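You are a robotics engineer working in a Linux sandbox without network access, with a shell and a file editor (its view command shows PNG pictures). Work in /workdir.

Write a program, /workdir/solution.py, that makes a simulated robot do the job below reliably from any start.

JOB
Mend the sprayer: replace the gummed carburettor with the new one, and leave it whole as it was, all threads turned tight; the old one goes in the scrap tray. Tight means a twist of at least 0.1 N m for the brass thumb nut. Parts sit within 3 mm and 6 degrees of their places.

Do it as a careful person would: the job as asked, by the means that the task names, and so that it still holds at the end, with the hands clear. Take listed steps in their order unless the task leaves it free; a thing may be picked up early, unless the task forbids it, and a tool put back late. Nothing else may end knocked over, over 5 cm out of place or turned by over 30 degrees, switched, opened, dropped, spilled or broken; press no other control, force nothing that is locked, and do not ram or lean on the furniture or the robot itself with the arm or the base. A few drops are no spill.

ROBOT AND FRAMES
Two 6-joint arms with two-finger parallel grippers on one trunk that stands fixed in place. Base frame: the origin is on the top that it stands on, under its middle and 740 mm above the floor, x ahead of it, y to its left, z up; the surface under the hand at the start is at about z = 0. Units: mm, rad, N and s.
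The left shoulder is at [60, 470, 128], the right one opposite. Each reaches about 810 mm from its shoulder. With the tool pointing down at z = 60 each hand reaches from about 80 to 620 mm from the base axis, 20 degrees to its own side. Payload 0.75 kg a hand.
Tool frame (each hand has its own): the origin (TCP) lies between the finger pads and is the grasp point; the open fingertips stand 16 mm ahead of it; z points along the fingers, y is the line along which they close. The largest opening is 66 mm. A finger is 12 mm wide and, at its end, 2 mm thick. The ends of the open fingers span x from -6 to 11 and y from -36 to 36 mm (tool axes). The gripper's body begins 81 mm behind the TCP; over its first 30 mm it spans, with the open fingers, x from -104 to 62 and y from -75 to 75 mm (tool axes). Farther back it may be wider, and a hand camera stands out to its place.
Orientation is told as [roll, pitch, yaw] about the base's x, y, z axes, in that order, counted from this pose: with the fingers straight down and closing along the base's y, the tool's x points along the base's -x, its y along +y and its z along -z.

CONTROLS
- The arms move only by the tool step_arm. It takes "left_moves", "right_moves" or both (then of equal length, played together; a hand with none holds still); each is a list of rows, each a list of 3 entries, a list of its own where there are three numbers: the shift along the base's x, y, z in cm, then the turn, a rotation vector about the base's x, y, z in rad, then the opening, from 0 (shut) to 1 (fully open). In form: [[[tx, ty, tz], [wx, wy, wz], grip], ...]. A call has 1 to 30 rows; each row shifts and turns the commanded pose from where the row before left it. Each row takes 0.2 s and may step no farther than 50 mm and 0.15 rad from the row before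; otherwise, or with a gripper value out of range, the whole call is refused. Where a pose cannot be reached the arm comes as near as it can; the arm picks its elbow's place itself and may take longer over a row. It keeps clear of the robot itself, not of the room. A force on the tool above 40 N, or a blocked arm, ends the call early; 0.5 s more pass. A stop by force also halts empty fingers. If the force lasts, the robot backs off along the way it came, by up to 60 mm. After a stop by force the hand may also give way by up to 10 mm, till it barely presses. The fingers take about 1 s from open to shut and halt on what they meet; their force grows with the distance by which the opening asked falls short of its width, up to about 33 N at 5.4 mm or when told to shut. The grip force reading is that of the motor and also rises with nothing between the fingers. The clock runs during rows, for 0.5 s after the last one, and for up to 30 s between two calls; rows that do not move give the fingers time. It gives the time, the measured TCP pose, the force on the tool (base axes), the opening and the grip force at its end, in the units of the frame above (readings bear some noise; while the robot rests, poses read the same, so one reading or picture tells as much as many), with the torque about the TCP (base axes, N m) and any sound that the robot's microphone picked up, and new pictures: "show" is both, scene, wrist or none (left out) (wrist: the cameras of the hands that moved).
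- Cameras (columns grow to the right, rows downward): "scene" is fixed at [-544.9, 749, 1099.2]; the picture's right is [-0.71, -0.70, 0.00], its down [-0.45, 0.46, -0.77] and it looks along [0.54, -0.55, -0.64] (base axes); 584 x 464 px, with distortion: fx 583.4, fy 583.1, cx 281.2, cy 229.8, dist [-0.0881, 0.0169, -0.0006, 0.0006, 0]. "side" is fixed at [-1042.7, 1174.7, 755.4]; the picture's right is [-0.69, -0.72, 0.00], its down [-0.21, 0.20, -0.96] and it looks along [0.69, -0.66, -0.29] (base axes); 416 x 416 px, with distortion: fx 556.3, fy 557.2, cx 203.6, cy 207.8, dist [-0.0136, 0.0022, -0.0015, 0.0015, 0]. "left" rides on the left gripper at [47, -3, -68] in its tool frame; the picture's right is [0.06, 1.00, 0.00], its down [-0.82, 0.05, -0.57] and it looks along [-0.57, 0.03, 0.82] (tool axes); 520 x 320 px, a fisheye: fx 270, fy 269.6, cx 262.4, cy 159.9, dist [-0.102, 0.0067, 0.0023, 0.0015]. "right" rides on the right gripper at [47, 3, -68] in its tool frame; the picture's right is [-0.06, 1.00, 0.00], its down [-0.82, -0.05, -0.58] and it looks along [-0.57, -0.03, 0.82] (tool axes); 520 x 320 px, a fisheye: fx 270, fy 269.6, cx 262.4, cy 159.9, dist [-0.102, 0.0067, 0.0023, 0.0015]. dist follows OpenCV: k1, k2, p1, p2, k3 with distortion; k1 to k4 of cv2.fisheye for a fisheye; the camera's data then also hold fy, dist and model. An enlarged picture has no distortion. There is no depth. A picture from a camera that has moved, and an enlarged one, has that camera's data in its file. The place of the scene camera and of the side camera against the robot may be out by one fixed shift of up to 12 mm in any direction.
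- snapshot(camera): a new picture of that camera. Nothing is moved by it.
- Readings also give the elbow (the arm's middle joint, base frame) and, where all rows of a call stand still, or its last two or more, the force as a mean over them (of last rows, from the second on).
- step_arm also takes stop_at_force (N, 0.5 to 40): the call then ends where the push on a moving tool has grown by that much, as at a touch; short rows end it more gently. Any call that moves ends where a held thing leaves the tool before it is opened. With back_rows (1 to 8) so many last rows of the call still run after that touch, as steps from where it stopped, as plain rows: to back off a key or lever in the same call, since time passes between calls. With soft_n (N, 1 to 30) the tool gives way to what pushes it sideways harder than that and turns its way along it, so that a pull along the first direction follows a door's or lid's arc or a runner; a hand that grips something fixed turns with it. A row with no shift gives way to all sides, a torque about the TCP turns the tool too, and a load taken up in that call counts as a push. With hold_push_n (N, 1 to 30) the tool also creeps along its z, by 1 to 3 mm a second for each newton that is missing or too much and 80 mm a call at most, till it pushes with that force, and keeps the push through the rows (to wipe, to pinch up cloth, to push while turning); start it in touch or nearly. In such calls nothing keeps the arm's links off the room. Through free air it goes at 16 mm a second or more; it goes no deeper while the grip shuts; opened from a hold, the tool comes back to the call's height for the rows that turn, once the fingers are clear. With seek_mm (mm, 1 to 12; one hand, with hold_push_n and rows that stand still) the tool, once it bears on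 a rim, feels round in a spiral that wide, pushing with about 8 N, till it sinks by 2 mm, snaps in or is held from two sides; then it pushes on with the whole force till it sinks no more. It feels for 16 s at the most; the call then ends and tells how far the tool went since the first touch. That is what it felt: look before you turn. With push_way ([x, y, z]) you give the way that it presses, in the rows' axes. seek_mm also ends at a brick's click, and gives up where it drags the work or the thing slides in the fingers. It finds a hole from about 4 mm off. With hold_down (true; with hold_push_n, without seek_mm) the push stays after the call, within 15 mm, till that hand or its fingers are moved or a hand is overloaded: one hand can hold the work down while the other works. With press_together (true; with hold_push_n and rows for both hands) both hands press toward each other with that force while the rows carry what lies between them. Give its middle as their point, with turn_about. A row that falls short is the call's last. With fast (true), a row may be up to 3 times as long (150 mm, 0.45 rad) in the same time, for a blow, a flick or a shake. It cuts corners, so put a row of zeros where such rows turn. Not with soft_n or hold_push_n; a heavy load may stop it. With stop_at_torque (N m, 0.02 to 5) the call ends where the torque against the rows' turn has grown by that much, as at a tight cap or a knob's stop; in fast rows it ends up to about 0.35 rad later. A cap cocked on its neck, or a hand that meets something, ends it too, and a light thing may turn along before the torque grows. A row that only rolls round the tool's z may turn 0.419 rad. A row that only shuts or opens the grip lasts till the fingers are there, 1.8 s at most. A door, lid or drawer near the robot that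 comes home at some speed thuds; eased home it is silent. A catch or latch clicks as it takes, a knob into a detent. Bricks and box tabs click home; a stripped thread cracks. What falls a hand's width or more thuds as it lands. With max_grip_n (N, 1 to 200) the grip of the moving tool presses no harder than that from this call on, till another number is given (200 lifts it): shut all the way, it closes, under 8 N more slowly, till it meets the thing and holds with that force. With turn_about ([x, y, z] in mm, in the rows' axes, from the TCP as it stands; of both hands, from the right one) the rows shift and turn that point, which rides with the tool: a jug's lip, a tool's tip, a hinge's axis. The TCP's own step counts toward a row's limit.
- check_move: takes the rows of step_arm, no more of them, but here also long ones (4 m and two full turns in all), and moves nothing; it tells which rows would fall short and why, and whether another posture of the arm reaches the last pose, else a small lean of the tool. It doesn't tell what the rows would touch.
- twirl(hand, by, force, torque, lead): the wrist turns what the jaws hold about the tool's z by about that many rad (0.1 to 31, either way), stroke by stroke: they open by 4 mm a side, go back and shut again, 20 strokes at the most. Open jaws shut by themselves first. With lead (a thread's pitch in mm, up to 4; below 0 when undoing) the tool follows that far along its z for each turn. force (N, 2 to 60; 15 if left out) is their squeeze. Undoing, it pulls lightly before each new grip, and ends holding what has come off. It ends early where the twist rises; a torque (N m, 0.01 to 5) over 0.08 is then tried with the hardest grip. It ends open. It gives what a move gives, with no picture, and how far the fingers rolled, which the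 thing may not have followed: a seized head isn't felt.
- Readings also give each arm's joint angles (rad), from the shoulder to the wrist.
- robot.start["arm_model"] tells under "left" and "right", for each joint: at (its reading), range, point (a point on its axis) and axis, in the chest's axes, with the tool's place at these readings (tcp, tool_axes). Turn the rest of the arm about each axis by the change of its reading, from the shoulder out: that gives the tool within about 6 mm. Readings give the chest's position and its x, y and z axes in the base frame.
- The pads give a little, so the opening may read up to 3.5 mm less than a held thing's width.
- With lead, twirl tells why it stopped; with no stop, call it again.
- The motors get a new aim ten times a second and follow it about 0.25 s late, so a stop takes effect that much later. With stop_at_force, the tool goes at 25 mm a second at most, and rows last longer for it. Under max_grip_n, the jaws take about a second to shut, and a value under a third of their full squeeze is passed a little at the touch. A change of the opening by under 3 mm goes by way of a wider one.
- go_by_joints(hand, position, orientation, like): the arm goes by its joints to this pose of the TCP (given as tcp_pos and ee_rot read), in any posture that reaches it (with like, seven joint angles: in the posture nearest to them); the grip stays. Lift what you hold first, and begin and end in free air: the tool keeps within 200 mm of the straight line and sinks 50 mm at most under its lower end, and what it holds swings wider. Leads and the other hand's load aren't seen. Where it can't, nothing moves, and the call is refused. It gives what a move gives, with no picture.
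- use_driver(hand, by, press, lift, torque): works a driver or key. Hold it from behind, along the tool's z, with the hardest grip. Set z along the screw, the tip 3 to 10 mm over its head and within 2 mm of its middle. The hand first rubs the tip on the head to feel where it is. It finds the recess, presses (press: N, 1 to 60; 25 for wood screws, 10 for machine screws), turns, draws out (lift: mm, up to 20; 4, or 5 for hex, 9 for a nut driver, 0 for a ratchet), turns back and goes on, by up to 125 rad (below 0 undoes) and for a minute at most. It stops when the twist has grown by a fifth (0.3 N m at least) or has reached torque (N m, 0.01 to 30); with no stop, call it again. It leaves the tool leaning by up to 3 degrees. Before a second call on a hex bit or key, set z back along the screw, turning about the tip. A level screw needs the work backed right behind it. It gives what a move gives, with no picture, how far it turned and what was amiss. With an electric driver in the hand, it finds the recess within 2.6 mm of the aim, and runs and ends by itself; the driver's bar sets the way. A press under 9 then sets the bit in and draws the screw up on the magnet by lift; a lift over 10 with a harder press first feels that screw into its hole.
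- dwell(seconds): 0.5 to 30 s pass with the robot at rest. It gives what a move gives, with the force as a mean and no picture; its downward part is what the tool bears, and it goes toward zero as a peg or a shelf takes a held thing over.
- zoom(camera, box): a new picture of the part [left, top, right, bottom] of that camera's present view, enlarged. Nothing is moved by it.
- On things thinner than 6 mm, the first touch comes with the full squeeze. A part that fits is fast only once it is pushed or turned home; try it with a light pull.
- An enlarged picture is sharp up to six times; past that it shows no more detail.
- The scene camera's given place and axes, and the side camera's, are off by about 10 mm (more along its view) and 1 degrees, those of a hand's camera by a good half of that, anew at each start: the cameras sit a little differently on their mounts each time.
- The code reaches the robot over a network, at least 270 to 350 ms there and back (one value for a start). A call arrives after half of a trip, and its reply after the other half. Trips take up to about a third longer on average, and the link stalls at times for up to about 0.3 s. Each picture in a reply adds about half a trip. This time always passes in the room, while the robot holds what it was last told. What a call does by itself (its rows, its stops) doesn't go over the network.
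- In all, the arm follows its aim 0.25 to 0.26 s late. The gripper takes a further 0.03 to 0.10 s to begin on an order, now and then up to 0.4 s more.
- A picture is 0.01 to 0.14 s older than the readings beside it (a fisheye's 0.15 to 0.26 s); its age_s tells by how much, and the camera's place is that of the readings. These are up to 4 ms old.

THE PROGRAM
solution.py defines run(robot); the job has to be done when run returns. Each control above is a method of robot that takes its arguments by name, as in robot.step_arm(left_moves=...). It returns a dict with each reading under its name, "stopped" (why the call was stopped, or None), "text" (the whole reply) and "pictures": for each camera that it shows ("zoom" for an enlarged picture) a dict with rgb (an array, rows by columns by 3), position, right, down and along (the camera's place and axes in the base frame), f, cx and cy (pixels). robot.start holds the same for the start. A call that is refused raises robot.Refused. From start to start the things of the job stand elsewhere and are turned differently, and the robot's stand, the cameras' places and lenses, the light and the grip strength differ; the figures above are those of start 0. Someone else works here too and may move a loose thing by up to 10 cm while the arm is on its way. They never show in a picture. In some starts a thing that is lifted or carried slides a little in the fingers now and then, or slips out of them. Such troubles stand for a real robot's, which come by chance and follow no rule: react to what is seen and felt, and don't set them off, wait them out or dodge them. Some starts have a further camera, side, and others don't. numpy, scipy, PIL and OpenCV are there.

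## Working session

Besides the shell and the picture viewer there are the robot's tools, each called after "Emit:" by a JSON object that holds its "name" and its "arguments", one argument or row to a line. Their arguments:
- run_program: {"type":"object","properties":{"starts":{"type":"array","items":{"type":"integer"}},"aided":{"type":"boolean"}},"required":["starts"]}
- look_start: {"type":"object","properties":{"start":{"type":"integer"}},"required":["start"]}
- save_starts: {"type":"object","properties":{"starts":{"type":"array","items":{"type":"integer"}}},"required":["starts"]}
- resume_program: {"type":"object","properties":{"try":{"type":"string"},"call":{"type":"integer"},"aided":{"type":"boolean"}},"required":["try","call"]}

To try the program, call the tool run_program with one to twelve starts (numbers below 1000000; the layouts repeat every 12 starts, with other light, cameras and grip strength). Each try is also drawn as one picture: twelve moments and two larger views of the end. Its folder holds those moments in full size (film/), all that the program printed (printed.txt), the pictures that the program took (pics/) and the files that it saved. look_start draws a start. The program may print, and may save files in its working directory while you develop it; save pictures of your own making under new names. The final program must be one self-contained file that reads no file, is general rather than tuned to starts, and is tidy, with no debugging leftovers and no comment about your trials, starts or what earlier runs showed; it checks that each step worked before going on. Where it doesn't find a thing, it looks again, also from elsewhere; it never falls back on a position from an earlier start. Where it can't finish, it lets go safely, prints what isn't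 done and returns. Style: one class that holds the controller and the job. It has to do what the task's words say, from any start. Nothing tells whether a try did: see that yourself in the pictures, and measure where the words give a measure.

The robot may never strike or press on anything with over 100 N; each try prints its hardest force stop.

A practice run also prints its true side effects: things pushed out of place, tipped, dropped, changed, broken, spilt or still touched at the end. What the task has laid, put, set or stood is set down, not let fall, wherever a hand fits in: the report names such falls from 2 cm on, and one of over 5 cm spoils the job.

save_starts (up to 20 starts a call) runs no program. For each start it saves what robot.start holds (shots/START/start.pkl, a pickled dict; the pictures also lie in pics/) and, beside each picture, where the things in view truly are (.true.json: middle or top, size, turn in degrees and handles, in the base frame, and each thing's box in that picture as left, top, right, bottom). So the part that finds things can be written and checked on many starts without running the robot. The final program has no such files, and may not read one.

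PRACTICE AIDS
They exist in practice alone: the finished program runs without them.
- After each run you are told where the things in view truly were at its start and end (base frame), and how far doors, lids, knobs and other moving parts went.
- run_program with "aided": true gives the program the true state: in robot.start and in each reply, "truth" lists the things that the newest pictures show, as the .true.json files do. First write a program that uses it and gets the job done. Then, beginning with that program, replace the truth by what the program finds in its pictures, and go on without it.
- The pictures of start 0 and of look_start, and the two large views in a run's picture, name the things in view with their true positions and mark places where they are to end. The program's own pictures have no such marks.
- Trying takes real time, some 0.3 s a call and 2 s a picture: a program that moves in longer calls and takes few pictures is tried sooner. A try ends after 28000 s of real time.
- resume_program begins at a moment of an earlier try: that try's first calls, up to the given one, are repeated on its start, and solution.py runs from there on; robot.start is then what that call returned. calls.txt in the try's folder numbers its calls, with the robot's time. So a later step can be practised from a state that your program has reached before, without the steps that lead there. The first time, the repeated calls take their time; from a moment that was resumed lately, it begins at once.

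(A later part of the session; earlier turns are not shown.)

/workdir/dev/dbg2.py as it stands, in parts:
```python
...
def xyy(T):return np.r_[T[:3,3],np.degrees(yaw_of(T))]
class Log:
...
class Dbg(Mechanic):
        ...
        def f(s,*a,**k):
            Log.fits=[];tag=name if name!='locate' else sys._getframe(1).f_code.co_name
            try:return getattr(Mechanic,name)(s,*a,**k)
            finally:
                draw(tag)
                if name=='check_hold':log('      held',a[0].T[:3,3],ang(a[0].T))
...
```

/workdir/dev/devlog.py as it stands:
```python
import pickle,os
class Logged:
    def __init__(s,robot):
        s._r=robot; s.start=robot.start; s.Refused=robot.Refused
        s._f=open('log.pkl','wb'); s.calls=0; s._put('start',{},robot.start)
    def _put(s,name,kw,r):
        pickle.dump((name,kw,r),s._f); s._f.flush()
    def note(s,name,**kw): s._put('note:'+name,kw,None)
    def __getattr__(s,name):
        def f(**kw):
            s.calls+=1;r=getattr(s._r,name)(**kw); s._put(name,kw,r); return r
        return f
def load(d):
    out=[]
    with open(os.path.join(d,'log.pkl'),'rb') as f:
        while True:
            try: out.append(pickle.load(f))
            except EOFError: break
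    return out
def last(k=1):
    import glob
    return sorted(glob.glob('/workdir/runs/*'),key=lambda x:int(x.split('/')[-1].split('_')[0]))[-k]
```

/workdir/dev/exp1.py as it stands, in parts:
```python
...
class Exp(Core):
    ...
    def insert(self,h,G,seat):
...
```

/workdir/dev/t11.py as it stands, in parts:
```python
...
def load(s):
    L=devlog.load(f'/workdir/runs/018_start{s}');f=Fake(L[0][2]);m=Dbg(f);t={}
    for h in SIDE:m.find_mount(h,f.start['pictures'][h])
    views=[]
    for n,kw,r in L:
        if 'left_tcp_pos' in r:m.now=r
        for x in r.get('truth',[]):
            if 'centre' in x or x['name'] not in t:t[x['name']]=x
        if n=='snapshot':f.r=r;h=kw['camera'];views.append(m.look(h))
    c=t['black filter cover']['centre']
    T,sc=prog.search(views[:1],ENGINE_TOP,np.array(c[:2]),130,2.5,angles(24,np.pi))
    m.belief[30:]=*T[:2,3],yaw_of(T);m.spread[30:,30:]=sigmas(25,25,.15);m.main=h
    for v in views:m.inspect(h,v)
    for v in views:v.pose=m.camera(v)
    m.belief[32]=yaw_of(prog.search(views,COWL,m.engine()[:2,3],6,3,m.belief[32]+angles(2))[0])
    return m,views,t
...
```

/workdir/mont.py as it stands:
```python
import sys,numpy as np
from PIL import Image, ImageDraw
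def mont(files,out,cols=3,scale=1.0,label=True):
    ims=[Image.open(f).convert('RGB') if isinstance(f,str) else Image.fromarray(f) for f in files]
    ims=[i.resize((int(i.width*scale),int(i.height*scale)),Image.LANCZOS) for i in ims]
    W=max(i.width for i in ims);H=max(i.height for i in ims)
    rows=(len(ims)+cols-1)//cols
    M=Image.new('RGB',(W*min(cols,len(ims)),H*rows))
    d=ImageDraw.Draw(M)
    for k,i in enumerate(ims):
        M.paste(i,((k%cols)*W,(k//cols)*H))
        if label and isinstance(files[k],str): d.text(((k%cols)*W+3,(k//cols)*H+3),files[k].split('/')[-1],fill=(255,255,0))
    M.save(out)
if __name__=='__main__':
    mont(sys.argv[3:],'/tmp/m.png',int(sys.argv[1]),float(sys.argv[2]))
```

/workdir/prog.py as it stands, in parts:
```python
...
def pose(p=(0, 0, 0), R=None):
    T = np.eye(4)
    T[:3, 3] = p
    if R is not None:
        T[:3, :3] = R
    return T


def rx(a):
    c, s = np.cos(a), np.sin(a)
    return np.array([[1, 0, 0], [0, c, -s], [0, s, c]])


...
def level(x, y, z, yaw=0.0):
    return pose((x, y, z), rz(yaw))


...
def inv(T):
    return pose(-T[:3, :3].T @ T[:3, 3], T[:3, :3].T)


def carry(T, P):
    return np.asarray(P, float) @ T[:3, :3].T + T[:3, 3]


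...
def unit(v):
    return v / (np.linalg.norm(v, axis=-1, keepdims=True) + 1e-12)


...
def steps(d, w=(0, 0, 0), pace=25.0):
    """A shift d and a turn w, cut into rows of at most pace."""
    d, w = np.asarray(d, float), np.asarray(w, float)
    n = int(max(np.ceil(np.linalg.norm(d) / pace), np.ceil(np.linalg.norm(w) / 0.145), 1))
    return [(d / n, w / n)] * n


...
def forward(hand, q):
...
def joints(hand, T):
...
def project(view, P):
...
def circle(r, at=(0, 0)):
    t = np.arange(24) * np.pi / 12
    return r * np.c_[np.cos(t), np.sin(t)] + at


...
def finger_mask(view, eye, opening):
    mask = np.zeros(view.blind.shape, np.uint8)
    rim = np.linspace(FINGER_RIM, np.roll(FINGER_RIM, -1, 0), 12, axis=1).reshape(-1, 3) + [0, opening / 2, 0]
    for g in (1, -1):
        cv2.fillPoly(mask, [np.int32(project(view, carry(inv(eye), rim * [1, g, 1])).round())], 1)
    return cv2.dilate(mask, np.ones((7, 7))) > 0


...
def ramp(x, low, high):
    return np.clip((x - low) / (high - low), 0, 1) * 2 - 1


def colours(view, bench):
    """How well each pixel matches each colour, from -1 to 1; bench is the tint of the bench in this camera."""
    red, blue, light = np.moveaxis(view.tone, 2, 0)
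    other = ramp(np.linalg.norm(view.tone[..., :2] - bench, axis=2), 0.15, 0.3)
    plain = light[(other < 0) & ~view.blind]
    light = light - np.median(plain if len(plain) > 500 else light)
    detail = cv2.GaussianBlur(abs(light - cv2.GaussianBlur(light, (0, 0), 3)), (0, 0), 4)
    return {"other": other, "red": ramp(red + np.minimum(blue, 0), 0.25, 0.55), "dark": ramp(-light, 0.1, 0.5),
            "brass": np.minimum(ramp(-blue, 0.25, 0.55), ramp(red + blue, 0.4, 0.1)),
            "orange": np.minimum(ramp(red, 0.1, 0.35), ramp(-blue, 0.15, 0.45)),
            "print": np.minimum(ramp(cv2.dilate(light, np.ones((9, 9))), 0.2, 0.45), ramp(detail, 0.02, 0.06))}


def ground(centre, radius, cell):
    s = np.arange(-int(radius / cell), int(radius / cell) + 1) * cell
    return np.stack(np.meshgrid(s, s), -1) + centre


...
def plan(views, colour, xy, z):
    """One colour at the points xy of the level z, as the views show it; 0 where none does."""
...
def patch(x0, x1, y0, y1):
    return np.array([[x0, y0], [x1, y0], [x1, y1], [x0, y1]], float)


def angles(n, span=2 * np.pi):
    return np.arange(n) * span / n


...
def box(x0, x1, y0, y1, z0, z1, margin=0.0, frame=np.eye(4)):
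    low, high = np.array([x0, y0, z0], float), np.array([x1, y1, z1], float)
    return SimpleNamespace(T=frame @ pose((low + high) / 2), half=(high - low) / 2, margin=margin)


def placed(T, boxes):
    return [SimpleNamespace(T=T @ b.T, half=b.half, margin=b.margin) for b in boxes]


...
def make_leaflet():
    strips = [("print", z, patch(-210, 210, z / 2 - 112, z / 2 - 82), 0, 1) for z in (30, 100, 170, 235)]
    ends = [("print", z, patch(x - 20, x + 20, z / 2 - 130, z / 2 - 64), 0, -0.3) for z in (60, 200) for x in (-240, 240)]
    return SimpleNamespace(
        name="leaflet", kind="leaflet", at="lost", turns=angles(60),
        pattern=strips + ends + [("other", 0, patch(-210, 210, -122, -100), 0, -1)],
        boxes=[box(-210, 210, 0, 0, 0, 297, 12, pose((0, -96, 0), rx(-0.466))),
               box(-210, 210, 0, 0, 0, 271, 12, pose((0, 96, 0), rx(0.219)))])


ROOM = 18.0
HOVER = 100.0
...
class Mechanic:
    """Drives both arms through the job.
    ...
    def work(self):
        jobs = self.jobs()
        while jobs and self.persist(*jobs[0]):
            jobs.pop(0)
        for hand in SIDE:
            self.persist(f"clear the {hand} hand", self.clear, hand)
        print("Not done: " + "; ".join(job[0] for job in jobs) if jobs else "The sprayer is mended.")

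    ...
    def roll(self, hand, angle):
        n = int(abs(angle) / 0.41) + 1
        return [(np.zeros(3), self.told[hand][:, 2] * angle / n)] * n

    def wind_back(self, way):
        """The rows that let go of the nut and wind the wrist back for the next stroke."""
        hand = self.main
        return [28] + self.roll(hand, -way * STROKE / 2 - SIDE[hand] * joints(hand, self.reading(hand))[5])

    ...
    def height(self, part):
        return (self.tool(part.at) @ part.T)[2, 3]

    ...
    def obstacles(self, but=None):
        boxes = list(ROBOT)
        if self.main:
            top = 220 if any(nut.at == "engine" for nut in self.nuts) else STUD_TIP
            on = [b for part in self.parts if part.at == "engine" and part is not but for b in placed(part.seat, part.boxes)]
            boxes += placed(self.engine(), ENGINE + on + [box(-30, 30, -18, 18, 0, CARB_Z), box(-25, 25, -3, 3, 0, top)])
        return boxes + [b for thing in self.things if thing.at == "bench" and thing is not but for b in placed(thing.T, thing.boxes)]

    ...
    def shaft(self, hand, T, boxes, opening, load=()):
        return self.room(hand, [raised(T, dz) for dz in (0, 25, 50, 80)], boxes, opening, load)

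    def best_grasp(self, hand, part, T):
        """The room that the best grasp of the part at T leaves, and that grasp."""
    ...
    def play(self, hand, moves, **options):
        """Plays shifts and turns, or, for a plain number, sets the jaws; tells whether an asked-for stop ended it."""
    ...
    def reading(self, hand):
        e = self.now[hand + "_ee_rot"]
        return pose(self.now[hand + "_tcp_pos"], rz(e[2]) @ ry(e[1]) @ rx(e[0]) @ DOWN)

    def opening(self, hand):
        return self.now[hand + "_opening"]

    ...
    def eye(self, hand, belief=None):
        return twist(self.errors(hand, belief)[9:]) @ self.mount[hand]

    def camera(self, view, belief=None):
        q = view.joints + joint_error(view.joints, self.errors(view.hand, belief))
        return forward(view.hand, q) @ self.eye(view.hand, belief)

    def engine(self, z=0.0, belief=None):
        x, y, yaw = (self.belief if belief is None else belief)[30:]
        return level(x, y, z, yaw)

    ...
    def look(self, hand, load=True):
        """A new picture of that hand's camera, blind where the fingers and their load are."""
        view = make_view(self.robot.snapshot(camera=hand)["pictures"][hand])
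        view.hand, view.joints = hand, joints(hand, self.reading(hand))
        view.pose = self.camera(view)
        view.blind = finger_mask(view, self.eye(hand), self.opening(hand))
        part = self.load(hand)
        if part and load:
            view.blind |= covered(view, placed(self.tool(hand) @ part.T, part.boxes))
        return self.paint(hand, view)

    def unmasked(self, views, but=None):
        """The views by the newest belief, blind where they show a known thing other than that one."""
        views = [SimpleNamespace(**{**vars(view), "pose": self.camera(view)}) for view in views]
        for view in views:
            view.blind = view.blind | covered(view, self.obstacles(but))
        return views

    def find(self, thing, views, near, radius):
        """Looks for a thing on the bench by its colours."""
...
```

```bash
cd /workdir && python3 dev/t11.py 13 14 15 16 17 19 20 21 22 23 2>&1 | grep -v "fit .* inspect 0.[89].*doubt [0-2]\.\|find_mount 0.9" | cut -c1-110 | tr -s ' ' | awk '/^start/{printf "\n"} {printf "%s;",$0}' | sed 's/search [16] //g; s/[0-9].[0-9]s;//g'
```

```text
start 13; brass 0.38 [155. 55. 0. 90.]  red -0.25 [143.1 64.7 0. -92.6]  engine [146.1 61.7 0. -92.6]; print 0.49 [402.1 -10.3 0. -84. ]  true ([408.0, -5.0, 133.0], -80.0); red 0.87 [ 174.1 -118.3 0. 165. ]  true ([181.0, -116.0, 12.0], 171.0); other 0.61 [ 118.6 -240.8 0. -90. ]  true ([126.0, -248.0, 15.0], -90.0);
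start 14; brass 0.30 [155. 52.5 0. 90. ]  red -0.40 [138.7 58.4 0. -90.1]  engine [141.7 61.4 0. -90.1]; print 0.57 [ 421.7 37.4 0. -102. ]  true ([445.0, 32.0, 133.0], -106.0); red 0.79 [ 5.7 -206.6 0. 105. ]  true ([13.0, -211.0, 12.0], 110.0); other 0.59 [199.2 -96.1 0. -10. ]  true ([205.0, -102.0, 15.0], -6.0);
start 15; brass 0.79 [147.5 37.5 0. 90. ]  red -0.11 [158.8 44.2 0. 88.7]  engine [155.8 44.2 0. 88.7]; print 0.43 [-204.2 260.2 0. 150. ]  true ([-171.0, 69.0, 133.0], 93.0); red 0.75 [247.8 392.2 0. 90. ]  true ([235.0, 390.0, 12.0], 90.0); other 0.77 [ 268.3 176.7 0. -120. ]  true ([257.0, 176.0, 15.0], -119.0);
start 16; fit 25 find_mount 1.00 doubt 0.3 [-0.2 -0.3 0.8] [-0.3 -0.1 0.5]; brass 0.80 [137.5 -40. 0. 90. ]  red -0.44 [136.7 -43.2 0. -91.4]  engine [142.7 -43.2 0. -91.4]; print 0.49 [390.7 68.8 0. -84. ]  true ([402.0, 81.0, 133.0], -85.0); red 0.88 [ 30.7 -203.2 0. 67.5]  true ([39.0, -201.0, 12.0], -112.0); other 0.53 [ 202.7 -165.7 0. -150. ]  true ([208.0, -155.0, 16.0], -162.0);
start 17; fit 33 find_mount 0.84 doubt 0.3 [ 0.3 0.5 -1.5] [-0. -0.4 0.3]; brass 0.80 [145. -37.5 0. 90. ]  red -0.30 [138.6 -36.4 0. -90.9]  engine [141.6 -39.4 0. -90.9]; print 0.47 [373.6 16.6 0. -78. ]  true ([387.0, 29.0, 133.0], -84.0); red 0.68 [ 137.6 -279.4 0. 75. ]  true ([142.0, -291.0, 12.0], -101.0); other 0.50 [ -8.4 -141.9 0. -40. ]  true ([-3.0, -147.0, 15.0], -36.0);
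start 19; brass 0.72 [147.5 -32.5 0. 90. ]  fit 43 inspect 0.88 doubt 3.0 [ 0.1 -0.1 1.2] [-0.9 -0.1 -0.1]; red -0.35 [137.7 -37.5 0. -91.3]  engine [140.7 -37.5 0. -91.3]; print 0.39 [ 388.7 -13.5 0. -102. ]  true ([401.0, -1.0, 133.0], -109.0); red 0.83 [ 20.7 -165.5 0. 0. ]  true ([28.0, -171.0, 12.0], 6.0); other 0.51 [ 153.2 -195. 0. 20. ]  true ([160.0, -203.0, 15.0], 27.0);
start 20; brass 0.35 [152.5 47.5 0. 90. ]  red -0.14 [141.2 59.2 0. -92. ]  engine [144.2 59.2 0. -92. ]; print 0.48 [400.2 -76.8 0. -84. ]  true ([410.0, -68.0, 133.0], -81.0); red 0.86 [ 4.2 -192.8 0. 0. ]  true ([16.0, -196.0, 12.0], 179.0); other 0.79 [ 221.7 -120.8 0. -110. ]  true ([224.0, -113.0, 15.0], -107.0);
start 21; brass 0.77 [160. 30. 0. 90.]  fit 59 inspect 0.88 doubt 3.1 [1. 0.6 1.1] [ 0.2 0.3 -0.3]; red -0.54 [156.8 42.2 0. 89.6]  engine [153.8 39.2 0. 89.6]; print 0.48 [-174.2 -264.8 0. 42. ]  true ([-179.0, -91.0, 133.0], 96.0); red 0.70 [241.8 387.2 0. 90. ]  true ([235.0, 390.0, 12.0], 90.0); other 0.75 [283.8 194.2 0. -50. ]  true ([277.0, 192.0, 15.0], -44.0);
start 22; fit 65 find_mount 1.00 doubt 0.1 [-0.3 -0. 1. ] [0.1 0.1 0. ]; brass 0.42 [170. 50. 0. 15.]  fit 66 inspect 0.49 doubt 5.0 [14.6 3.2 3. ] [ 1.4 0.4 -16.1]; fit 67 inspect 0.43 doubt 3.8 [-2.1 -3.1 2. ] [ 0.6 0.4 -16.6]; fit 68 inspect 0.44 doubt 5.4 [ 5.8 28.8 -1.5] [ -0.5 0.5 -16.1]; fit 69 inspect 0.42 doubt 8.1 [-8.2 32.1 -2.8] [ 0.7 -3.1 -16.3]; fit 70 inspect 0.38 doubt 2.2 [ 10.7 -19.1 -11.2] [ 1. -0.3 -6.8]; fit 71 inspect 0.39 doubt 5.9 [-14.3 7.1 -12.5] [ 4.5 0.2 -14.6]; red -0.99 [ 170. 56. 0. -165.]  engine [ 170. 50. 0. -165.]; print 0.47 [ 402. 282. 0. -144.]  true ([351.0, 72.0, 133.0], -89.0); red 0.84 [ 34. -150. 0. 150.]  true ([44.0, -165.0, 12.0], 147.0); other 0.38 [500. 170. 0. 130.]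  true ([38.0, 120.0, 15.0], -140.0);
start 23; brass 0.80 [142.5 -42.5 0. 90. ]  fit 75 inspect 0.87 doubt 3.7 [-0.9 0.7 -0.6] [0.8 0. 0.6]; red -0.46 [147.7 -48.5 0. -90.3]  engine [147.7 -45.5 0. -90.3]; print 0.43 [ 491.7 234.5 0. -150. ]  true ([439.0, 86.0, 133.0], -109.0); red 0.91 [ 19.7 -233.5 0. 0. ]  true ([19.0, -224.0, 12.0], -179.0); other 0.62 [ 227.7 -210.5 0. -20. ]  true ([222.0, -207.0, 15.0], -18.0);
```

```bash
cd /workdir && cat > /tmp/a.py <<'E'
import sys
sys.path.insert(0,'/workdir/dev')
from t11 import *
from mont import mont
Log.f=open('/dev/null','w');Log.dir=None
ims=[]
for s,k in((22,0),(14,0),(15,1),(21,0)):
    m,views,t=load(s);v=views[k]
    g=lambda c:np.uint8((v.colours[c]+1)*127)
    ims+=[v.rgb,np.dstack([g('brass'),g('other')//2,g('orange')]),np.dstack([g('print')]*3)]
    print(np.array(divmod(m.tints[m.main].argmax(), 120)) * 2 - 119)
mont(ims,'/tmp/m.png',3,.9)
E
python3 /tmp/a.py
```

```text
[-11   7]
[-17  13]
[-19  17]
[-17  11]
```

View /tmp/m.png

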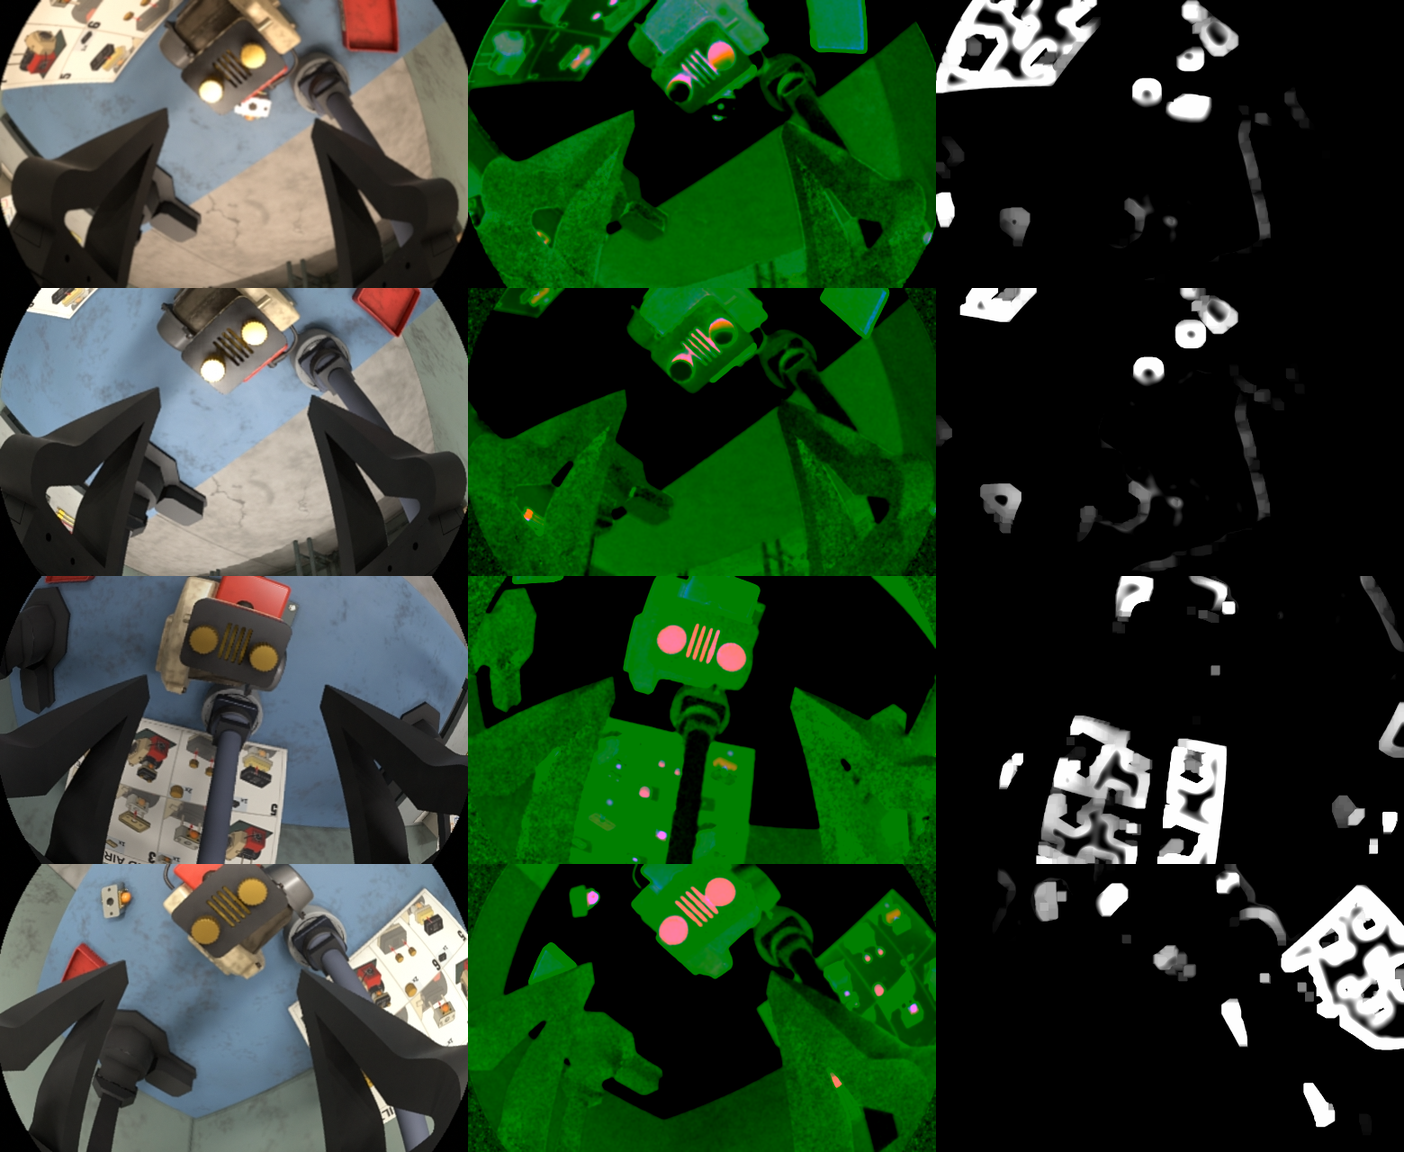

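```bash
cd /workdir && python3 - <<'E'
s=open('prog.py').read()
a=s.index('def colours(view, bench):');b=s.index('def ground(')
s=s[:a]+'''def colours(view, bench):
    """How well each pixel matches each colour, from -1 to 1; bench is the tint of the bench in this camera."""
    red, blue, light = np.moveaxis(view.tone, 2, 0)
    glare = ramp(view.rgb[..., 0].astype(np.float32), 215, 245)
    other = np.maximum(ramp(np.linalg.norm(view.tone[..., :2] - bench, axis=2), 0.13, 0.27), glare)
    plain = light[(other < 0) & ~view.blind]
    light = light - np.median(plain if len(plain) > 500 else light)
    window = np.ones((21, 21))
    paper = cv2.morphologyEx(np.minimum(ramp(light, 0.05, 0.35), other), cv2.MORPH_CLOSE, window)
    ink = cv2.dilate(cv2.morphologyEx(light, cv2.MORPH_BLACKHAT, window[:9, :9]), np.ones((41, 41)))
    return {"other": other, "red": ramp(red + np.minimum(blue, 0), 0.25, 0.55), "dark": ramp(-light, 0.1, 0.5),
            "brass": np.maximum(np.minimum(ramp(-blue, 0.25, 0.55), ramp(red + blue, 0.4, 0.1)), glare),
            "orange": np.minimum(ramp(red, 0.1, 0.35), ramp(-blue, 0.15, 0.45)),
            "print": np.minimum(paper, ramp(ink, 0.15, 0.35))}


'''+s[b:]
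a=s.index('    strips = [("print"');b=s.index('        boxes=[box(-210')
s=s[:a]+'''    face = [("print", z, patch(-210, 210, z / 2 - 108, z / 2 - 84), 0, 1) for z in (30, 110, 220)]
    ends = [("print", z, patch(x - 16, x + 16, z / 2 - 120, z / 2 - 74), 0, -0.3) for z in (20, 130) for x in (-232, 232)]
    edges = [("other", 0, patch(-210, 210, -122, -100), 0, -1.5), ("print", 265, patch(-210, 210, 44, 64), 0, -1)]
    return SimpleNamespace(
        name="leaflet", kind="leaflet", at="lost", turns=angles(72), pattern=face + ends + edges,
'''+s[b:]
s=s.replace('''        view.blind = finger_mask(view, self.eye(hand), self.opening(hand))
''','''        view.blind = finger_mask(view, self.eye(hand), self.opening(hand))
        rows, columns = np.indices(view.blind.shape)
        view.blind |= np.hypot(columns - view.c[0], rows - view.c[1]) > 0.93 * view.f[0]
''')
open('prog.py','w').write(s)
E
cat > /tmp/f.sh <<'E'
python3 dev/t11.py $@ 2>&1 | grep -v "fit .* inspect 0.[89].*doubt [0-5]\.\|find_mount [01].[09]" | cut -c1-110 | tr -s ' ' | awk '/^start/{printf "\n"} {printf "%s;",$0}' | sed 's/search [16] //g; s/[0-9].[0-9]s;//g; s/red -[^;]*;//; s/\.[0-9]* / /g'
E
sed -i 's|; s/\\.\[0-9\]\* / /g||' /tmp/f.sh
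(sh /tmp/f.sh 12 13 14 15 16 17 > /tmp/o1 &  sh /tmp/f.sh 18 19 20 21 22 23 > /tmp/o2; wait); cat /tmp/o1 /tmp/o2
```

```text
start 12; brass 0.76 [142.5 75. 0. 90. ]   print 0.62 [447.3 58.1 0. -80. ]  true ([435.0, 63.0, 133.0], -80.0); red 0.87 [ 39.3 -193.9 0. 120. ]  true ([37.0, -207.0, 12.0], 124.0); other 0.63 [189.3 -81.4 0. -20. ]  true ([179.0, -92.0, 15.0], -15.0);
start 13; brass 0.73 [150. 60. 0. 90.]   print 0.66 [401.9 -10.1 0. -85. ]  true ([408.0, -5.0, 133.0], -80.0); red 0.86 [ 173.9 -114.1 0. 165. ]  true ([181.0, -116.0, 12.0], 171.0); other 0.66 [ 118.4 -240.6 0. -90. ]  true ([126.0, -248.0, 15.0], -90.0);
start 14; brass 0.74 [147.5 60. 0. 90. ]   print 0.72 [ 437. 37.5 0. -105. ]  true ([445.0, 32.0, 133.0], -106.0); red 0.79 [ 5. -206.5 0. 105. ]  true ([13.0, -211.0, 12.0], 110.0); other 0.59 [198.5 -96. 0. -10. ]  true ([205.0, -102.0, 15.0], -6.0);
start 15; brass 0.79 [147.5 37.5 0. 90. ]   print 0.56 [-164.2 76.2 0. 90. ]  true ([-171.0, 69.0, 133.0], 93.0); red 0.75 [247.8 392.2 0. 90. ]  true ([235.0, 390.0, 12.0], 90.0); other 0.77 [ 268.3 176.7 0. -120. ]  true ([257.0, 176.0, 15.0], -119.0);
start 16; brass 0.82 [137.5 -40. 0. 90. ]   print 0.63 [398.7 68.8 0. -85. ]  true ([402.0, 81.0, 133.0], -85.0); red 0.88 [ 30.7 -203.2 0. 67.5]  true ([39.0, -201.0, 12.0], -112.0); other 0.54 [ 202.7 -165.7 0. -150. ]  true ([208.0, -155.0, 16.0], -162.0);
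start 17; fit 41 find_mount 0.84 doubt 0.3 [ 0.3 0.5 -1.5] [-0. -0.4 0.3]; brass 0.83 [145. -37.5 0. 90. ]   print 0.64 [381.6 32.6 0. -85. ]  true ([387.0, 29.0, 133.0], -84.0); red 0.68 [ 137.6 -279.4 0. 75. ]  true ([142.0, -291.0, 12.0], -101.0); other 0.53 [ -8.4 -141.9 0. -40. ]  true ([-3.0, -147.0, 15.0], -36.0);
start 18; brass 0.81 [155. 42.5 0. 90. ]   print 0.59 [-165.4 102.9 0. 90. ]  true ([-185.0, 101.0, 133.0], 91.0); red 0.87 [242.6 282.9 0. 75. ]  true ([230.0, 286.0, 12.0], 75.0); other 0.49 [315.1 -26.1 0. -10. ]  true ([302.0, -26.0, 15.0], -3.0);
start 19; brass 0.79 [147.5 -32.5 0. 90. ]   print 0.61 [ 404.7 2.5 0. -110. ]  true ([401.0, -1.0, 133.0], -109.0); red 0.83 [ 20.7 -165.5 0. 0. ]  true ([28.0, -171.0, 12.0], 6.0); other 0.53 [ 153.2 -195. 0. 20. ]  true ([160.0, -203.0, 15.0], 27.0);
start 20; brass 0.70 [147.5 57.5 0. 90. ]   print 0.64 [399.7 -76.6 0. -85. ]  true ([410.0, -68.0, 133.0], -81.0); red 0.86 [ 3.7 -192.6 0. 0. ]  true ([16.0, -196.0, 12.0], 179.0); other 0.80 [ 221.2 -120.6 0. -110. ]  true ([224.0, -113.0, 15.0], -107.0);
start 21; brass 0.77 [160. 30. 0. 90.]   print 0.60 [-174.2 -88.8 0. 95. ]  true ([-179.0, -91.0, 133.0], 96.0); red 0.70 [241.8 387.2 0. 90. ]  true ([235.0, 390.0, 12.0], 90.0); other 0.77 [283.8 194.2 0. -50. ]  true ([277.0, 192.0, 15.0], -44.0);
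start 22; brass 0.75 [147.5 67.5 0. 90. ]  fit 37 inspect 0.71 doubt 0.7 [-0. 0.5 0. ] [-0.1 0.1 0. ];  print 0.46 [ 478.1 -160.1 0. -35. ]  true ([351.0, 72.0, 133.0], -89.0); red 0.86 [ 62.1 -160.1 0. 142.5]  true ([44.0, -165.0, 12.0], 147.0); other 0.42 [ 60.6 123.9 0. 60. ]  true ([38.0, 120.0, 15.0], -140.0);
start 23; brass 0.83 [142.5 -42.5 0. 90. ]   print 0.46 [ 443.7 74.5 0. -110. ]  true ([439.0, 86.0, 133.0], -109.0); red 0.91 [ 19.7 -233.5 0. 0. ]  true ([19.0, -224.0, 12.0], -179.0); other 0.64 [ 227.7 -210.5 0. -20. ]  true ([222.0, -207.0, 15.0], -18.0);
```

```bash
cd /workdir && cat > /tmp/a.py <<'E'
import sys
sys.path.insert(0,'/workdir/dev')
from t11 import *
from mont import mont
Log.f=open('/dev/null','w');Log.dir=None
ims=[]
m,views,t=load(22)
V=m.unmasked(views)
for v in V[3:]:
    g=lambda c:np.uint8((v.colours[c]+1)*127)
    ims+=[v.rgb,np.dstack([g('print'),g('other')//2,v.blind*np.uint8(200)])]
for s in(22,23):
    m,views,t=load(s);V=m.unmasked(views)
    xy=ground(m.engine()[:2,3],480,3)
    x=t['carburettor leaflet'];T=level(*x['centre'][:2],0,np.radians(x['yaw']))
    row=[]
    for z in(0,110,220):
        im=np.dstack([np.uint8((plan(V,'print',xy,z)+1)*127)]*3).copy()
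        P=(carry(T,[[-210,z/2-96,0],[210,z/2-96,0]])[:,:2]-xy[0,0])/3
        cv2.line(im,tuple(np.int32(P[0]).tolist()),tuple(np.int32(P[1]).tolist()),(255,0,0),1);row.append(im[:,150:])
    ims.append(np.hstack(row))
mont(ims,'/tmp/m.png',2,.9)
E
python3 /tmp/a.py
```

```text
(no output)
```

View /tmp/m.png

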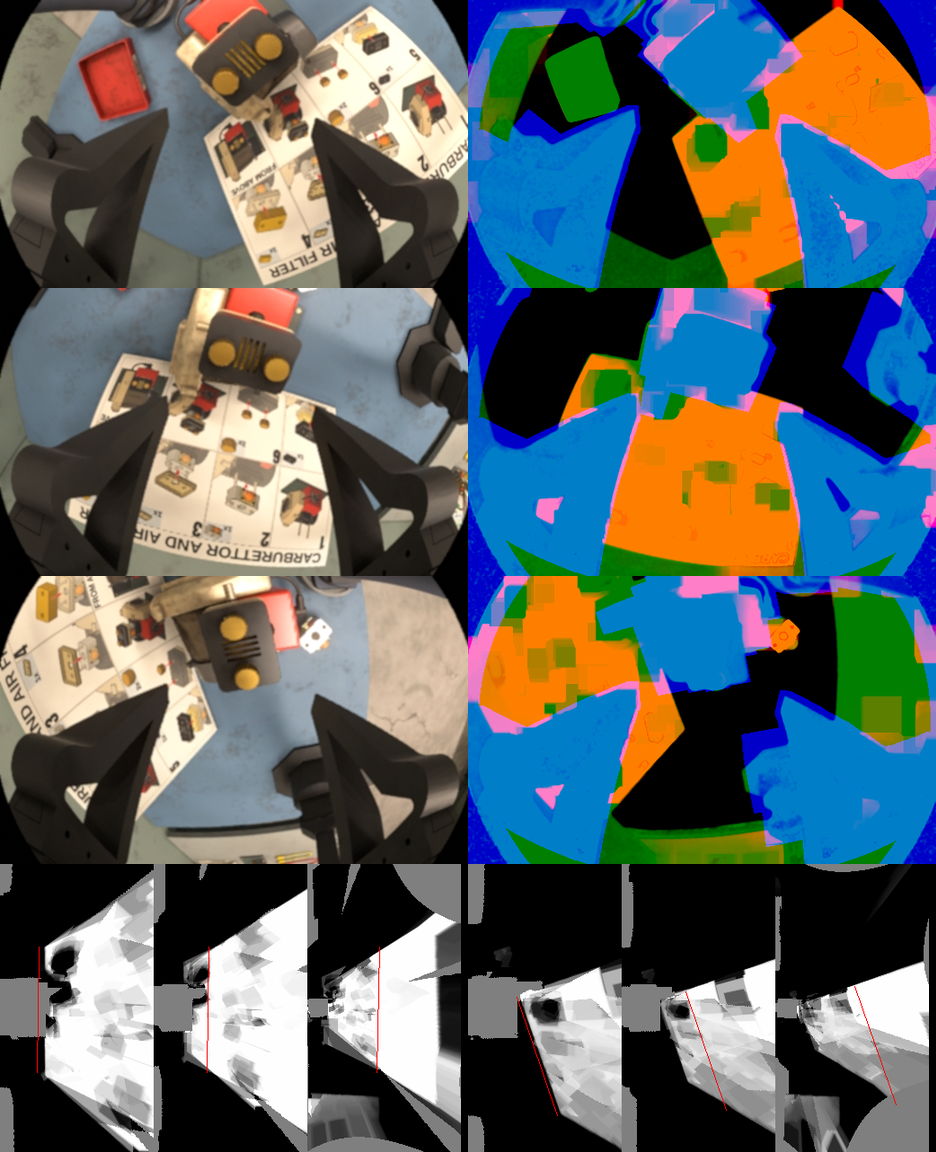

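```bash
cd /workdir && python3 - <<'E'
s=open('prog.py').read()
a=s.index('    face = [("print"');b=s.index('ROOM = 18.0')
s=s[:a]+'''    def strip(colour, x0, x1, z, weight):
        return colour, z, patch(x0, x1, 0.728 * z - 108, 0.728 * z - 84), 0, weight

    face = [strip("other", -210, 210, 25, 1)] + [strip("print", -210, 210, z, 0.7) for z in (80, 160, 230)]
    ends = [strip("print", x - 16, x + 16, z, -0.25) for z in (20, 120, 220) for x in (-232, 232)]
    edges = [("other", 0, patch(-210, 210, -122, -100), 0, -1.5), ("print", 265, patch(-210, 210, 110, 140), 0, -1)]
    return SimpleNamespace(
        name="leaflet", kind="leaflet", at="lost", turns=angles(72), pattern=face + ends + edges,
        boxes=[box(-210, 210, 0, 0, 0, 328, 12, pose((0, -96, 0), rx(-0.63))), box(-210, 210, 40, 96, 0, 200, 12)])


'''+s[b:]
open('prog.py','w').write(s)
E
(sh /tmp/f.sh 12 13 14 15 16 17 > /tmp/o1 &  sh /tmp/f.sh 18 19 20 21 22 23 > /tmp/o2; wait); cat /tmp/o1 /tmp/o2 | sed -E 's/; brass.*print/ print/; s/; red 0.*//'
cat > /tmp/a.py <<'E'
import sys
sys.path.insert(0,'/workdir/dev')
from t11 import *
from mont import mont
Log.f=open('/dev/null','w');Log.dir=None
ims=[]
for s,k in((22,4),(23,0),(19,0)):
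    m,views,t=load(s);V=m.unmasked(views)
    m.find(m.leaflet,views,m.engine(),450)
    P0=np.array([[-210,-96.5,0],[210,-96.5,0],[210,96.5,265],[-210,96.5,265]]);P0=np.linspace(P0,np.roll(P0,1,0),60).reshape(-1,3)
    k=np.argmax([(v.colours['print'][~v.blind]>0).sum() for v in V]);v=V[k];im=v.rgb.copy()
    for p in project(v,carry(inv(v.pose)@m.leaflet.T,P0)):cv2.circle(im,tuple(np.int32(p).tolist()),1,(255,0,255),-1)
    ims.append(im)
mont(ims,'/tmp/m.png',3,.9)
E
python3 /tmp/a.py
```

```text
start 12; brass 0.76 [142.5 75. 0. 90. ]   other 0.69 [439.3 58.1 0. -85. ]  true ([435.0, 63.0, 133.0], -80.0)
start 13; brass 0.73 [150. 60. 0. 90.]   other 0.67 [401.9 -10.1 0. -85. ]  true ([408.0, -5.0, 133.0], -80.0)
start 14; brass 0.74 [147.5 60. 0. 90. ]   other 0.74 [ 429. 37.5 0. -105. ]  true ([445.0, 32.0, 133.0], -106.0)
start 15; brass 0.79 [147.5 37.5 0. 90. ]   other 0.51 [-164.2 84.2 0. 90. ]  true ([-171.0, 69.0, 133.0], 93.0)
start 16; brass 0.82 [137.5 -40. 0. 90. ]   other 0.67 [390.7 68.8 0. -85. ]  true ([402.0, 81.0, 133.0], -85.0)
start 17; fit 41 find_mount 0.84 doubt 0.3 [ 0.3 0.5 -1.5] [-0. -0.4 0.3]; brass 0.83 [145. -37.5 0. 90. ]   other 0.60 [381.6 24.6 0. -85. ]  true ([387.0, 29.0, 133.0], -84.0)
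start 18; brass 0.81 [155. 42.5 0. 90. ]   other 0.58 [-165.4 102.9 0. 90. ]  true ([-185.0, 101.0, 133.0], 91.0)
start 19; brass 0.79 [147.5 -32.5 0. 90. ]   other 0.60 [ 396.7 -13.5 0. -105. ]  true ([401.0, -1.0, 133.0], -109.0)
start 20; brass 0.70 [147.5 57.5 0. 90. ]   other 0.66 [399.7 -84.6 0. -85. ]  true ([410.0, -68.0, 133.0], -81.0)
start 21; brass 0.77 [160. 30. 0. 90.]   other 0.62 [-158.2 -88.8 0. 95. ]  true ([-179.0, -91.0, 133.0], 96.0)
start 22; brass 0.75 [147.5 67.5 0. 90. ]  fit 37 inspect 0.71 doubt 0.7 [-0. 0.5 0. ] [-0.1 0.1 0. ];  other 0.57 [366.1 71.9 0. -90. ]  true ([351.0, 72.0, 133.0], -89.0)
start 23; brass 0.83 [142.5 -42.5 0. 90. ]   other 0.55 [ 443.7 74.5 0. -105. ]  true ([439.0, 86.0, 133.0], -109.0)
```

View /tmp/m.png

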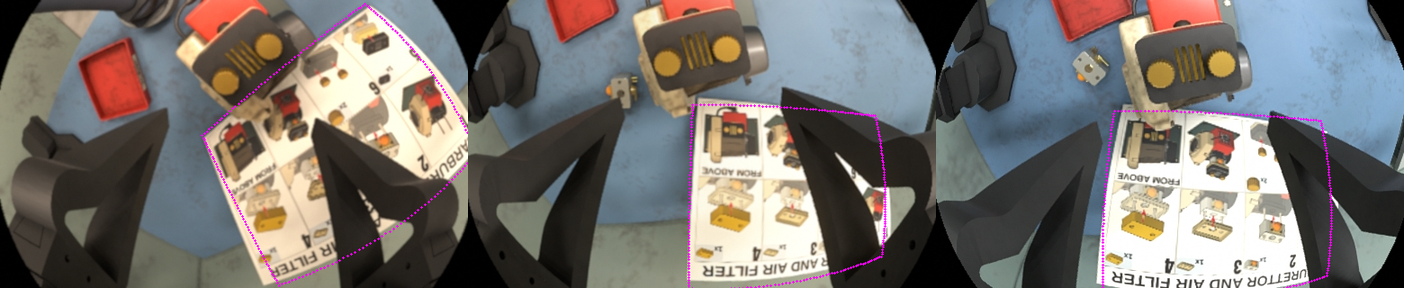

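```bash
cd /workdir && cat > dev/t12.py <<'E'
import sys
sys.path.insert(0,'/workdir/dev')
from t11 import *
Log.dir=None
class Kin:
    calls=0
    class Refused(Exception):pass
    def __init__(s,m):s.m=m;s.now=dict(m.now);s.T={h:m.reading(h) for h in SIDE};s.now['t']=0;s.start=m.robot.start
    def step_arm(s,**k):
        h='left' if 'left_moves' in k else 'right';rows=k[h+'_moves'];T=s.T[h].copy();n=dict(s.now);n['stopped']=None;n['text']=''
        assert 0<len(rows)<=30
        for d,w,g in rows:
            assert np.linalg.norm(d)<=5 and np.linalg.norm(w)<=.419
            if np.linalg.norm(w)>.15:assert np.linalg.norm(d)==0 and np.linalg.norm(np.cross(unit(np.array(w)),T[:3,2]))<.03,(w,T[:3,2])
            q0=joints(h,T)
            T[:3,3]+=np.array(d)*10;T[:3,:3]=Rotation.from_rotvec(w).as_matrix()@T[:3,:3];n['t']+=.2
            q=joints(h,T)
            if abs(q-q0).max()>.6 or abs(q[5])>3.05 or q[4]>2.199 or np.linalg.norm(forward(h,q)[:3,3]-T[:3,3])>1:print('JUMP',h,T[:3,3],q0,q)
            if abs(g*66-n[h+'_opening'])>20 and not np.any(d):n['t']+=1
        s.T[h]=T;n['t']+=.9;s.calls+=1
        n[h+'_tcp_pos']=T[:3,3].copy();n[h+'_ee_rot']=Rotation.from_matrix(T[:3,:3]@DOWN).as_euler('xyz')
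        n[h+'_opening']=max(g*66,s.m.wid[h]);s.now=n
        return n
class Sim(Dbg):
    def look(s,h,load=True):s.robot.now['t']+=2.5
    def find(s,th,v,near,r):
        th.at='bench'
        if th is s.new and s.truth is not None:th.T=s.truth;s.truth=None
        return True
    def measure(s,p,v):return True
    def inspect(s,h,v=None):s.look(h);return True
    def sits(s,p):return True
    def check_hold(s,p):s.look(0)
    def grasp(s,h,p,force=200):s.wid[h]=p.width;s.play(h,[0])
    def comes_off(s):s.k+=1;return s.k%2==0 and s.k<5
    def lower(s,p,z,force=7,touch=True):s.play(p.at,steps((0,0,z-s.height(p)),pace=3));return 0
    def run_down(s,n):
        for k in range(7):s.play(s.main,s.wind_back(1));s.play(s.main,[0]);s.play(s.main,s.roll(s.main,STROKE))
    def tighten(s,n):s.play(s.main,[36])
    def release(s,p,at):s.wid[p.at]=0;Mechanic.release(s,p,at)
    def free_spot(s,p,taker=None):
        t=time.time();T=Mechanic.free_spot(s,p,taker);h=p.at
        print('  spot',p.name[:6],h[0],xyy(T)[[0,1,3]],'room %.0f'%s.shaft(h,T@inv(p.T),s.obstacles(),p.jaws,placed(p.T,p.boxes)),taker and '%.0f'%s.best_grasp(taker,p,T)[0],'%.1fs'%(time.time()-t),end=';');return T
    def pick_up(s,h,p):
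        r,G=s.best_grasp(h,p,p.T)
        if p.kind=='carb':print('  pick',p.name[:6],h[0],'room %.0f lean %.1f'%(r,np.arccos(-G[2,2])),end=';')
        Mechanic.pick_up(s,h,p)
for s in map(int,sys.argv[1:]):
    Log.f=open(f'/tmp/sim{s}.txt','w')
    m,views,t=load(s)
    for th in(m.leaflet,m.tray,m.new):m.find(th,views,m.engine(),450)
    m.overview=m.unmasked(views);m.__class__=Sim;m.wid={h:0 for h in SIDE};m.k=0;m.first=1;m.t0=time.time()
    x=t['new carburettor'];m.truth=level(*m.new.T[:2,3],0,np.radians(x['yaw']))@level(0,0,0)
    m.robot=Kin(m);m.now=m.robot.now;m.told={h:m.reading(h)[:3,:3] for h in SIDE}
    print('start',s,end=' ');t0=time.time();m.work();print('   t=%.0f calls %d cpu %.0f'%(m.now['t'],m.robot.calls,time.time()-t0))
E
(python3 dev/t12.py 12 13 14 15 16 17 > /tmp/o1 2>&1 &  python3 dev/t12.py 18 19 20 21 22 23 > /tmp/o2 2>&1; wait); cat /tmp/o1 /tmp/o2 | tr -s ' ' | cut -c1-900
```

```text
start 12 spot thumb l [ 69.3 186.1 150. ] room 32 None 0.7s; spot thumb l [189.3 231.1 60. ] room 31 None 0.1s; spot air fi l [ -5.7 126.1 -30. ] room 29 None 0.1s; spot gummed l [ 99.3 -83.9 -60. ] room 14 18 1.0s; pick gummed r room 18 lean 0.0; pick new ca r room 18 lean 0.4; spot new ca r [114.3 -83.9 -30. ] room 23 18 0.1s; pick new ca l room 18 lean 0.0;The sprayer is mended.
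 t=732 calls 227 cpu 5
start 13 spot thumb l [ 55.9 181.9 150. ] room 32 None 0.8s; spot thumb l [175.9 226.9 60. ] room 31 None 0.4s; spot air fi l [280.9 286.9 -60. ] room 39 None 0.0s; spot gummed l [ 55.9 -88.1 30. ] room 17 18 1.5s; pick gummed r room 18 lean 0.0; pick new ca r room 18 lean 0.0; spot new ca r [ 55.9 -103.1 -120. ] room 16 18 1.4s; pick new ca l room 18 lean 0.2;The sprayer is mended.
 t=727 calls 226 cpu 7
start 14 spot thumb l [ 51. 181.5 150. ] room 30 None 0.9s; spot thumb l [171. 226.5 60. ] room 31 None 0.4s; spot air fi l [291. 211.5 -90. ] room 32 None 0.0s; spot gummed l [ 96. -88.5 -150. ] room 19 18 0.5s; pick gummed r room 18 lean 0.0; pick new ca r room 18 lean 0.2; spot new ca r [111. -88.5 30. ] room 21 18 0.1s; pick new ca l room 18 lean 0.0;The sprayer is mended.
 t=725 calls 226 cpu 5
start 15 spot thumb l [140.8 209.2 120. ] room 30 None 0.2s; spot thumb l [ 20.8 194.2 150. ] room 29 None 0.1s; spot air fi l [320.8 29.2 30. ] room 30 None 0.1s; pick new ca l room 15 lean 0.0;The sprayer is mended.
 t=654 calls 200 cpu 3
start 16 spot thumb r [ 307.7 -223.2 -150. ] room 34 None 0.1s; spot thumb r [ 202.7 -283.2 -150. ] room 35 None 0.2s;Trying to take off the air filter: there is no free way for the hand
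Trying to take off the air filter: there is no free way for the hand
Trying to take off the air filter: there is no free way for the hand
Trying to take off the air filter: there is no free way for the hand
Trying to take off the air filter: there is no free way for the hand
Trying to take off the air filter: there is no free way for the hand
Not done: take off the air filter; put the gummed carburettor in the scrap tray; fit the new carburettor; refit the air filter; tighten the first nut; tighten the second nut
 t=226 calls 80 cpu 3
start 17 spot thumb r [ 306.6 -264.4 90. ] room 35 None 0.3s; spot thumb r [ -53.4 -249.4 -90. ] room 43 None 0.3s;Trying to take off the air filter: there is no free way for the hand
Trying to take off the air filter: there is no free way for the hand
Trying to take off the air filter: there is no free way for the hand
Trying to take off the air filter: there is no free way for the hand
Trying to take off the air filter: there is no free way for the hand
Trying to take off the air filter: there is no free way for the hand
Not done: take off the air filter; put the gummed carburettor in the scrap tray; fit the new carburettor; refit the air filter; tighten the first nut; tighten the second nut
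 t=226 calls 80 cpu 3
start 18 spot thumb l [ 87.6 203.9 60. ] room 34 None 0.3s; spot thumb l [312.6 143.9 0. ] room 31 None 0.3s; spot air fi l [ 12.6 233.9 90. ] room 30 None 0.1s; pick new ca l room 12 lean 0.0;The sprayer is mended.
 t=638 calls 197 cpu 3
start 19 spot thumb r [ 245.7 -277.5 180. ] room 29 None 0.1s; spot thumb r [ 350.7 -337.5 -60. ] room 39 None 0.1s;Trying to take off the air filter: there is no free way for the hand
Trying to take off the air filter: there is no free way for the hand
Trying to take off the air filter: there is no free way for the hand
Trying to take off the air filter: there is no free way for the hand
Trying to take off the air filter: there is no free way for the hand
Trying to take off the air filter: there is no free way for the hand
Not done: take off the air filter; put the gummed carburettor in the scrap tray; fit the new carburettor; refit the air filter; tighten the first nut; tighten the second nut
 t=227 calls 81 cpu 2
start 20 spot thumb l [ 53.7 179.4 150. ] room 32 None 1.3s; spot thumb l [173.7 224.4 60. ] room 31 None 0.6s; spot air fi l [293.7 209.4 -90. ] room 38 None 0.0s; spot gummed l [113.7 -90.6 -60. ] room 18 18 0.2s; pick gummed r room 18 lean 0.0; pick new ca r room 18 lean 0.0; spot new ca r [113.7 -90.6 -60. ] room 18 18 0.2s; pick new ca l room 18 lean 0.0;The sprayer is mended.
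 t=731 calls 227 cpu 6
start 21 spot thumb l [153.8 204.2 60. ] room 30 None 0.4s; spot thumb l [ 18.8 189.2 150. ] room 30 None 0.2s; spot air fi l [-101.2 219.2 30. ] room 37 None 0.0s; pick new ca l room 18 lean 0.0;The sprayer is mended.
 t=656 calls 200 cpu 3
start 22 spot thumb l [158.1 228.9 60. ] room 35 None 0.4s; spot thumb l [-21.9 213.9 60. ] room 52 None 0.0s; spot air fi l [ 68.1 243.9 -120. ] room 38 None 0.1s; spot gummed l [158.1 -86.1 120. ] room 13 18 1.0s; pick gummed r room 18 lean 0.2; pick new ca l room 18 lean 0.4; pick new ca l room 17 lean 0.2;The sprayer is mended.
 t=691 calls 212 cpu 4
start 23 spot thumb r [ 342.7 -225.5 -60. ] room 30 None 0.8s; spot thumb r [ 282.7 -330.5 180. ] room 60 None 0.5s; spot air fi r [ 417.7 -315.5 -150. ] room 62 None 0.1s; pick new ca r room 18 lean 0.0;The sprayer is mended.
 t=633 calls 195 cpu 4
```

```bash
cd /workdir && cat > /tmp/a.py <<'E'
import sys
sys.path.insert(0,'/workdir/dev')
from t11 import *
from mont import mont
Log.f=open('/dev/null','w');Log.dir=None
ims=[]
for s in(12,13,15,16,17,19,22,23):
    m,views,t=load(s)
    for th in(m.leaflet,m.tray,m.new):m.find(th,views,m.engine(),450)
    V=m.unmasked(views)
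    xy=ground(m.engine()[:2,3],330,2.5)
    im=np.dstack([np.uint8((1-plan(V,'other',xy,0))*127)]*3)
    ims.append(np.ascontiguousarray(im.transpose(1,0,2)[::-1,::-1]))
mont(ims,'/tmp/m.png',4,1)
E
python3 /tmp/a.py
```

```text
(no output)
```

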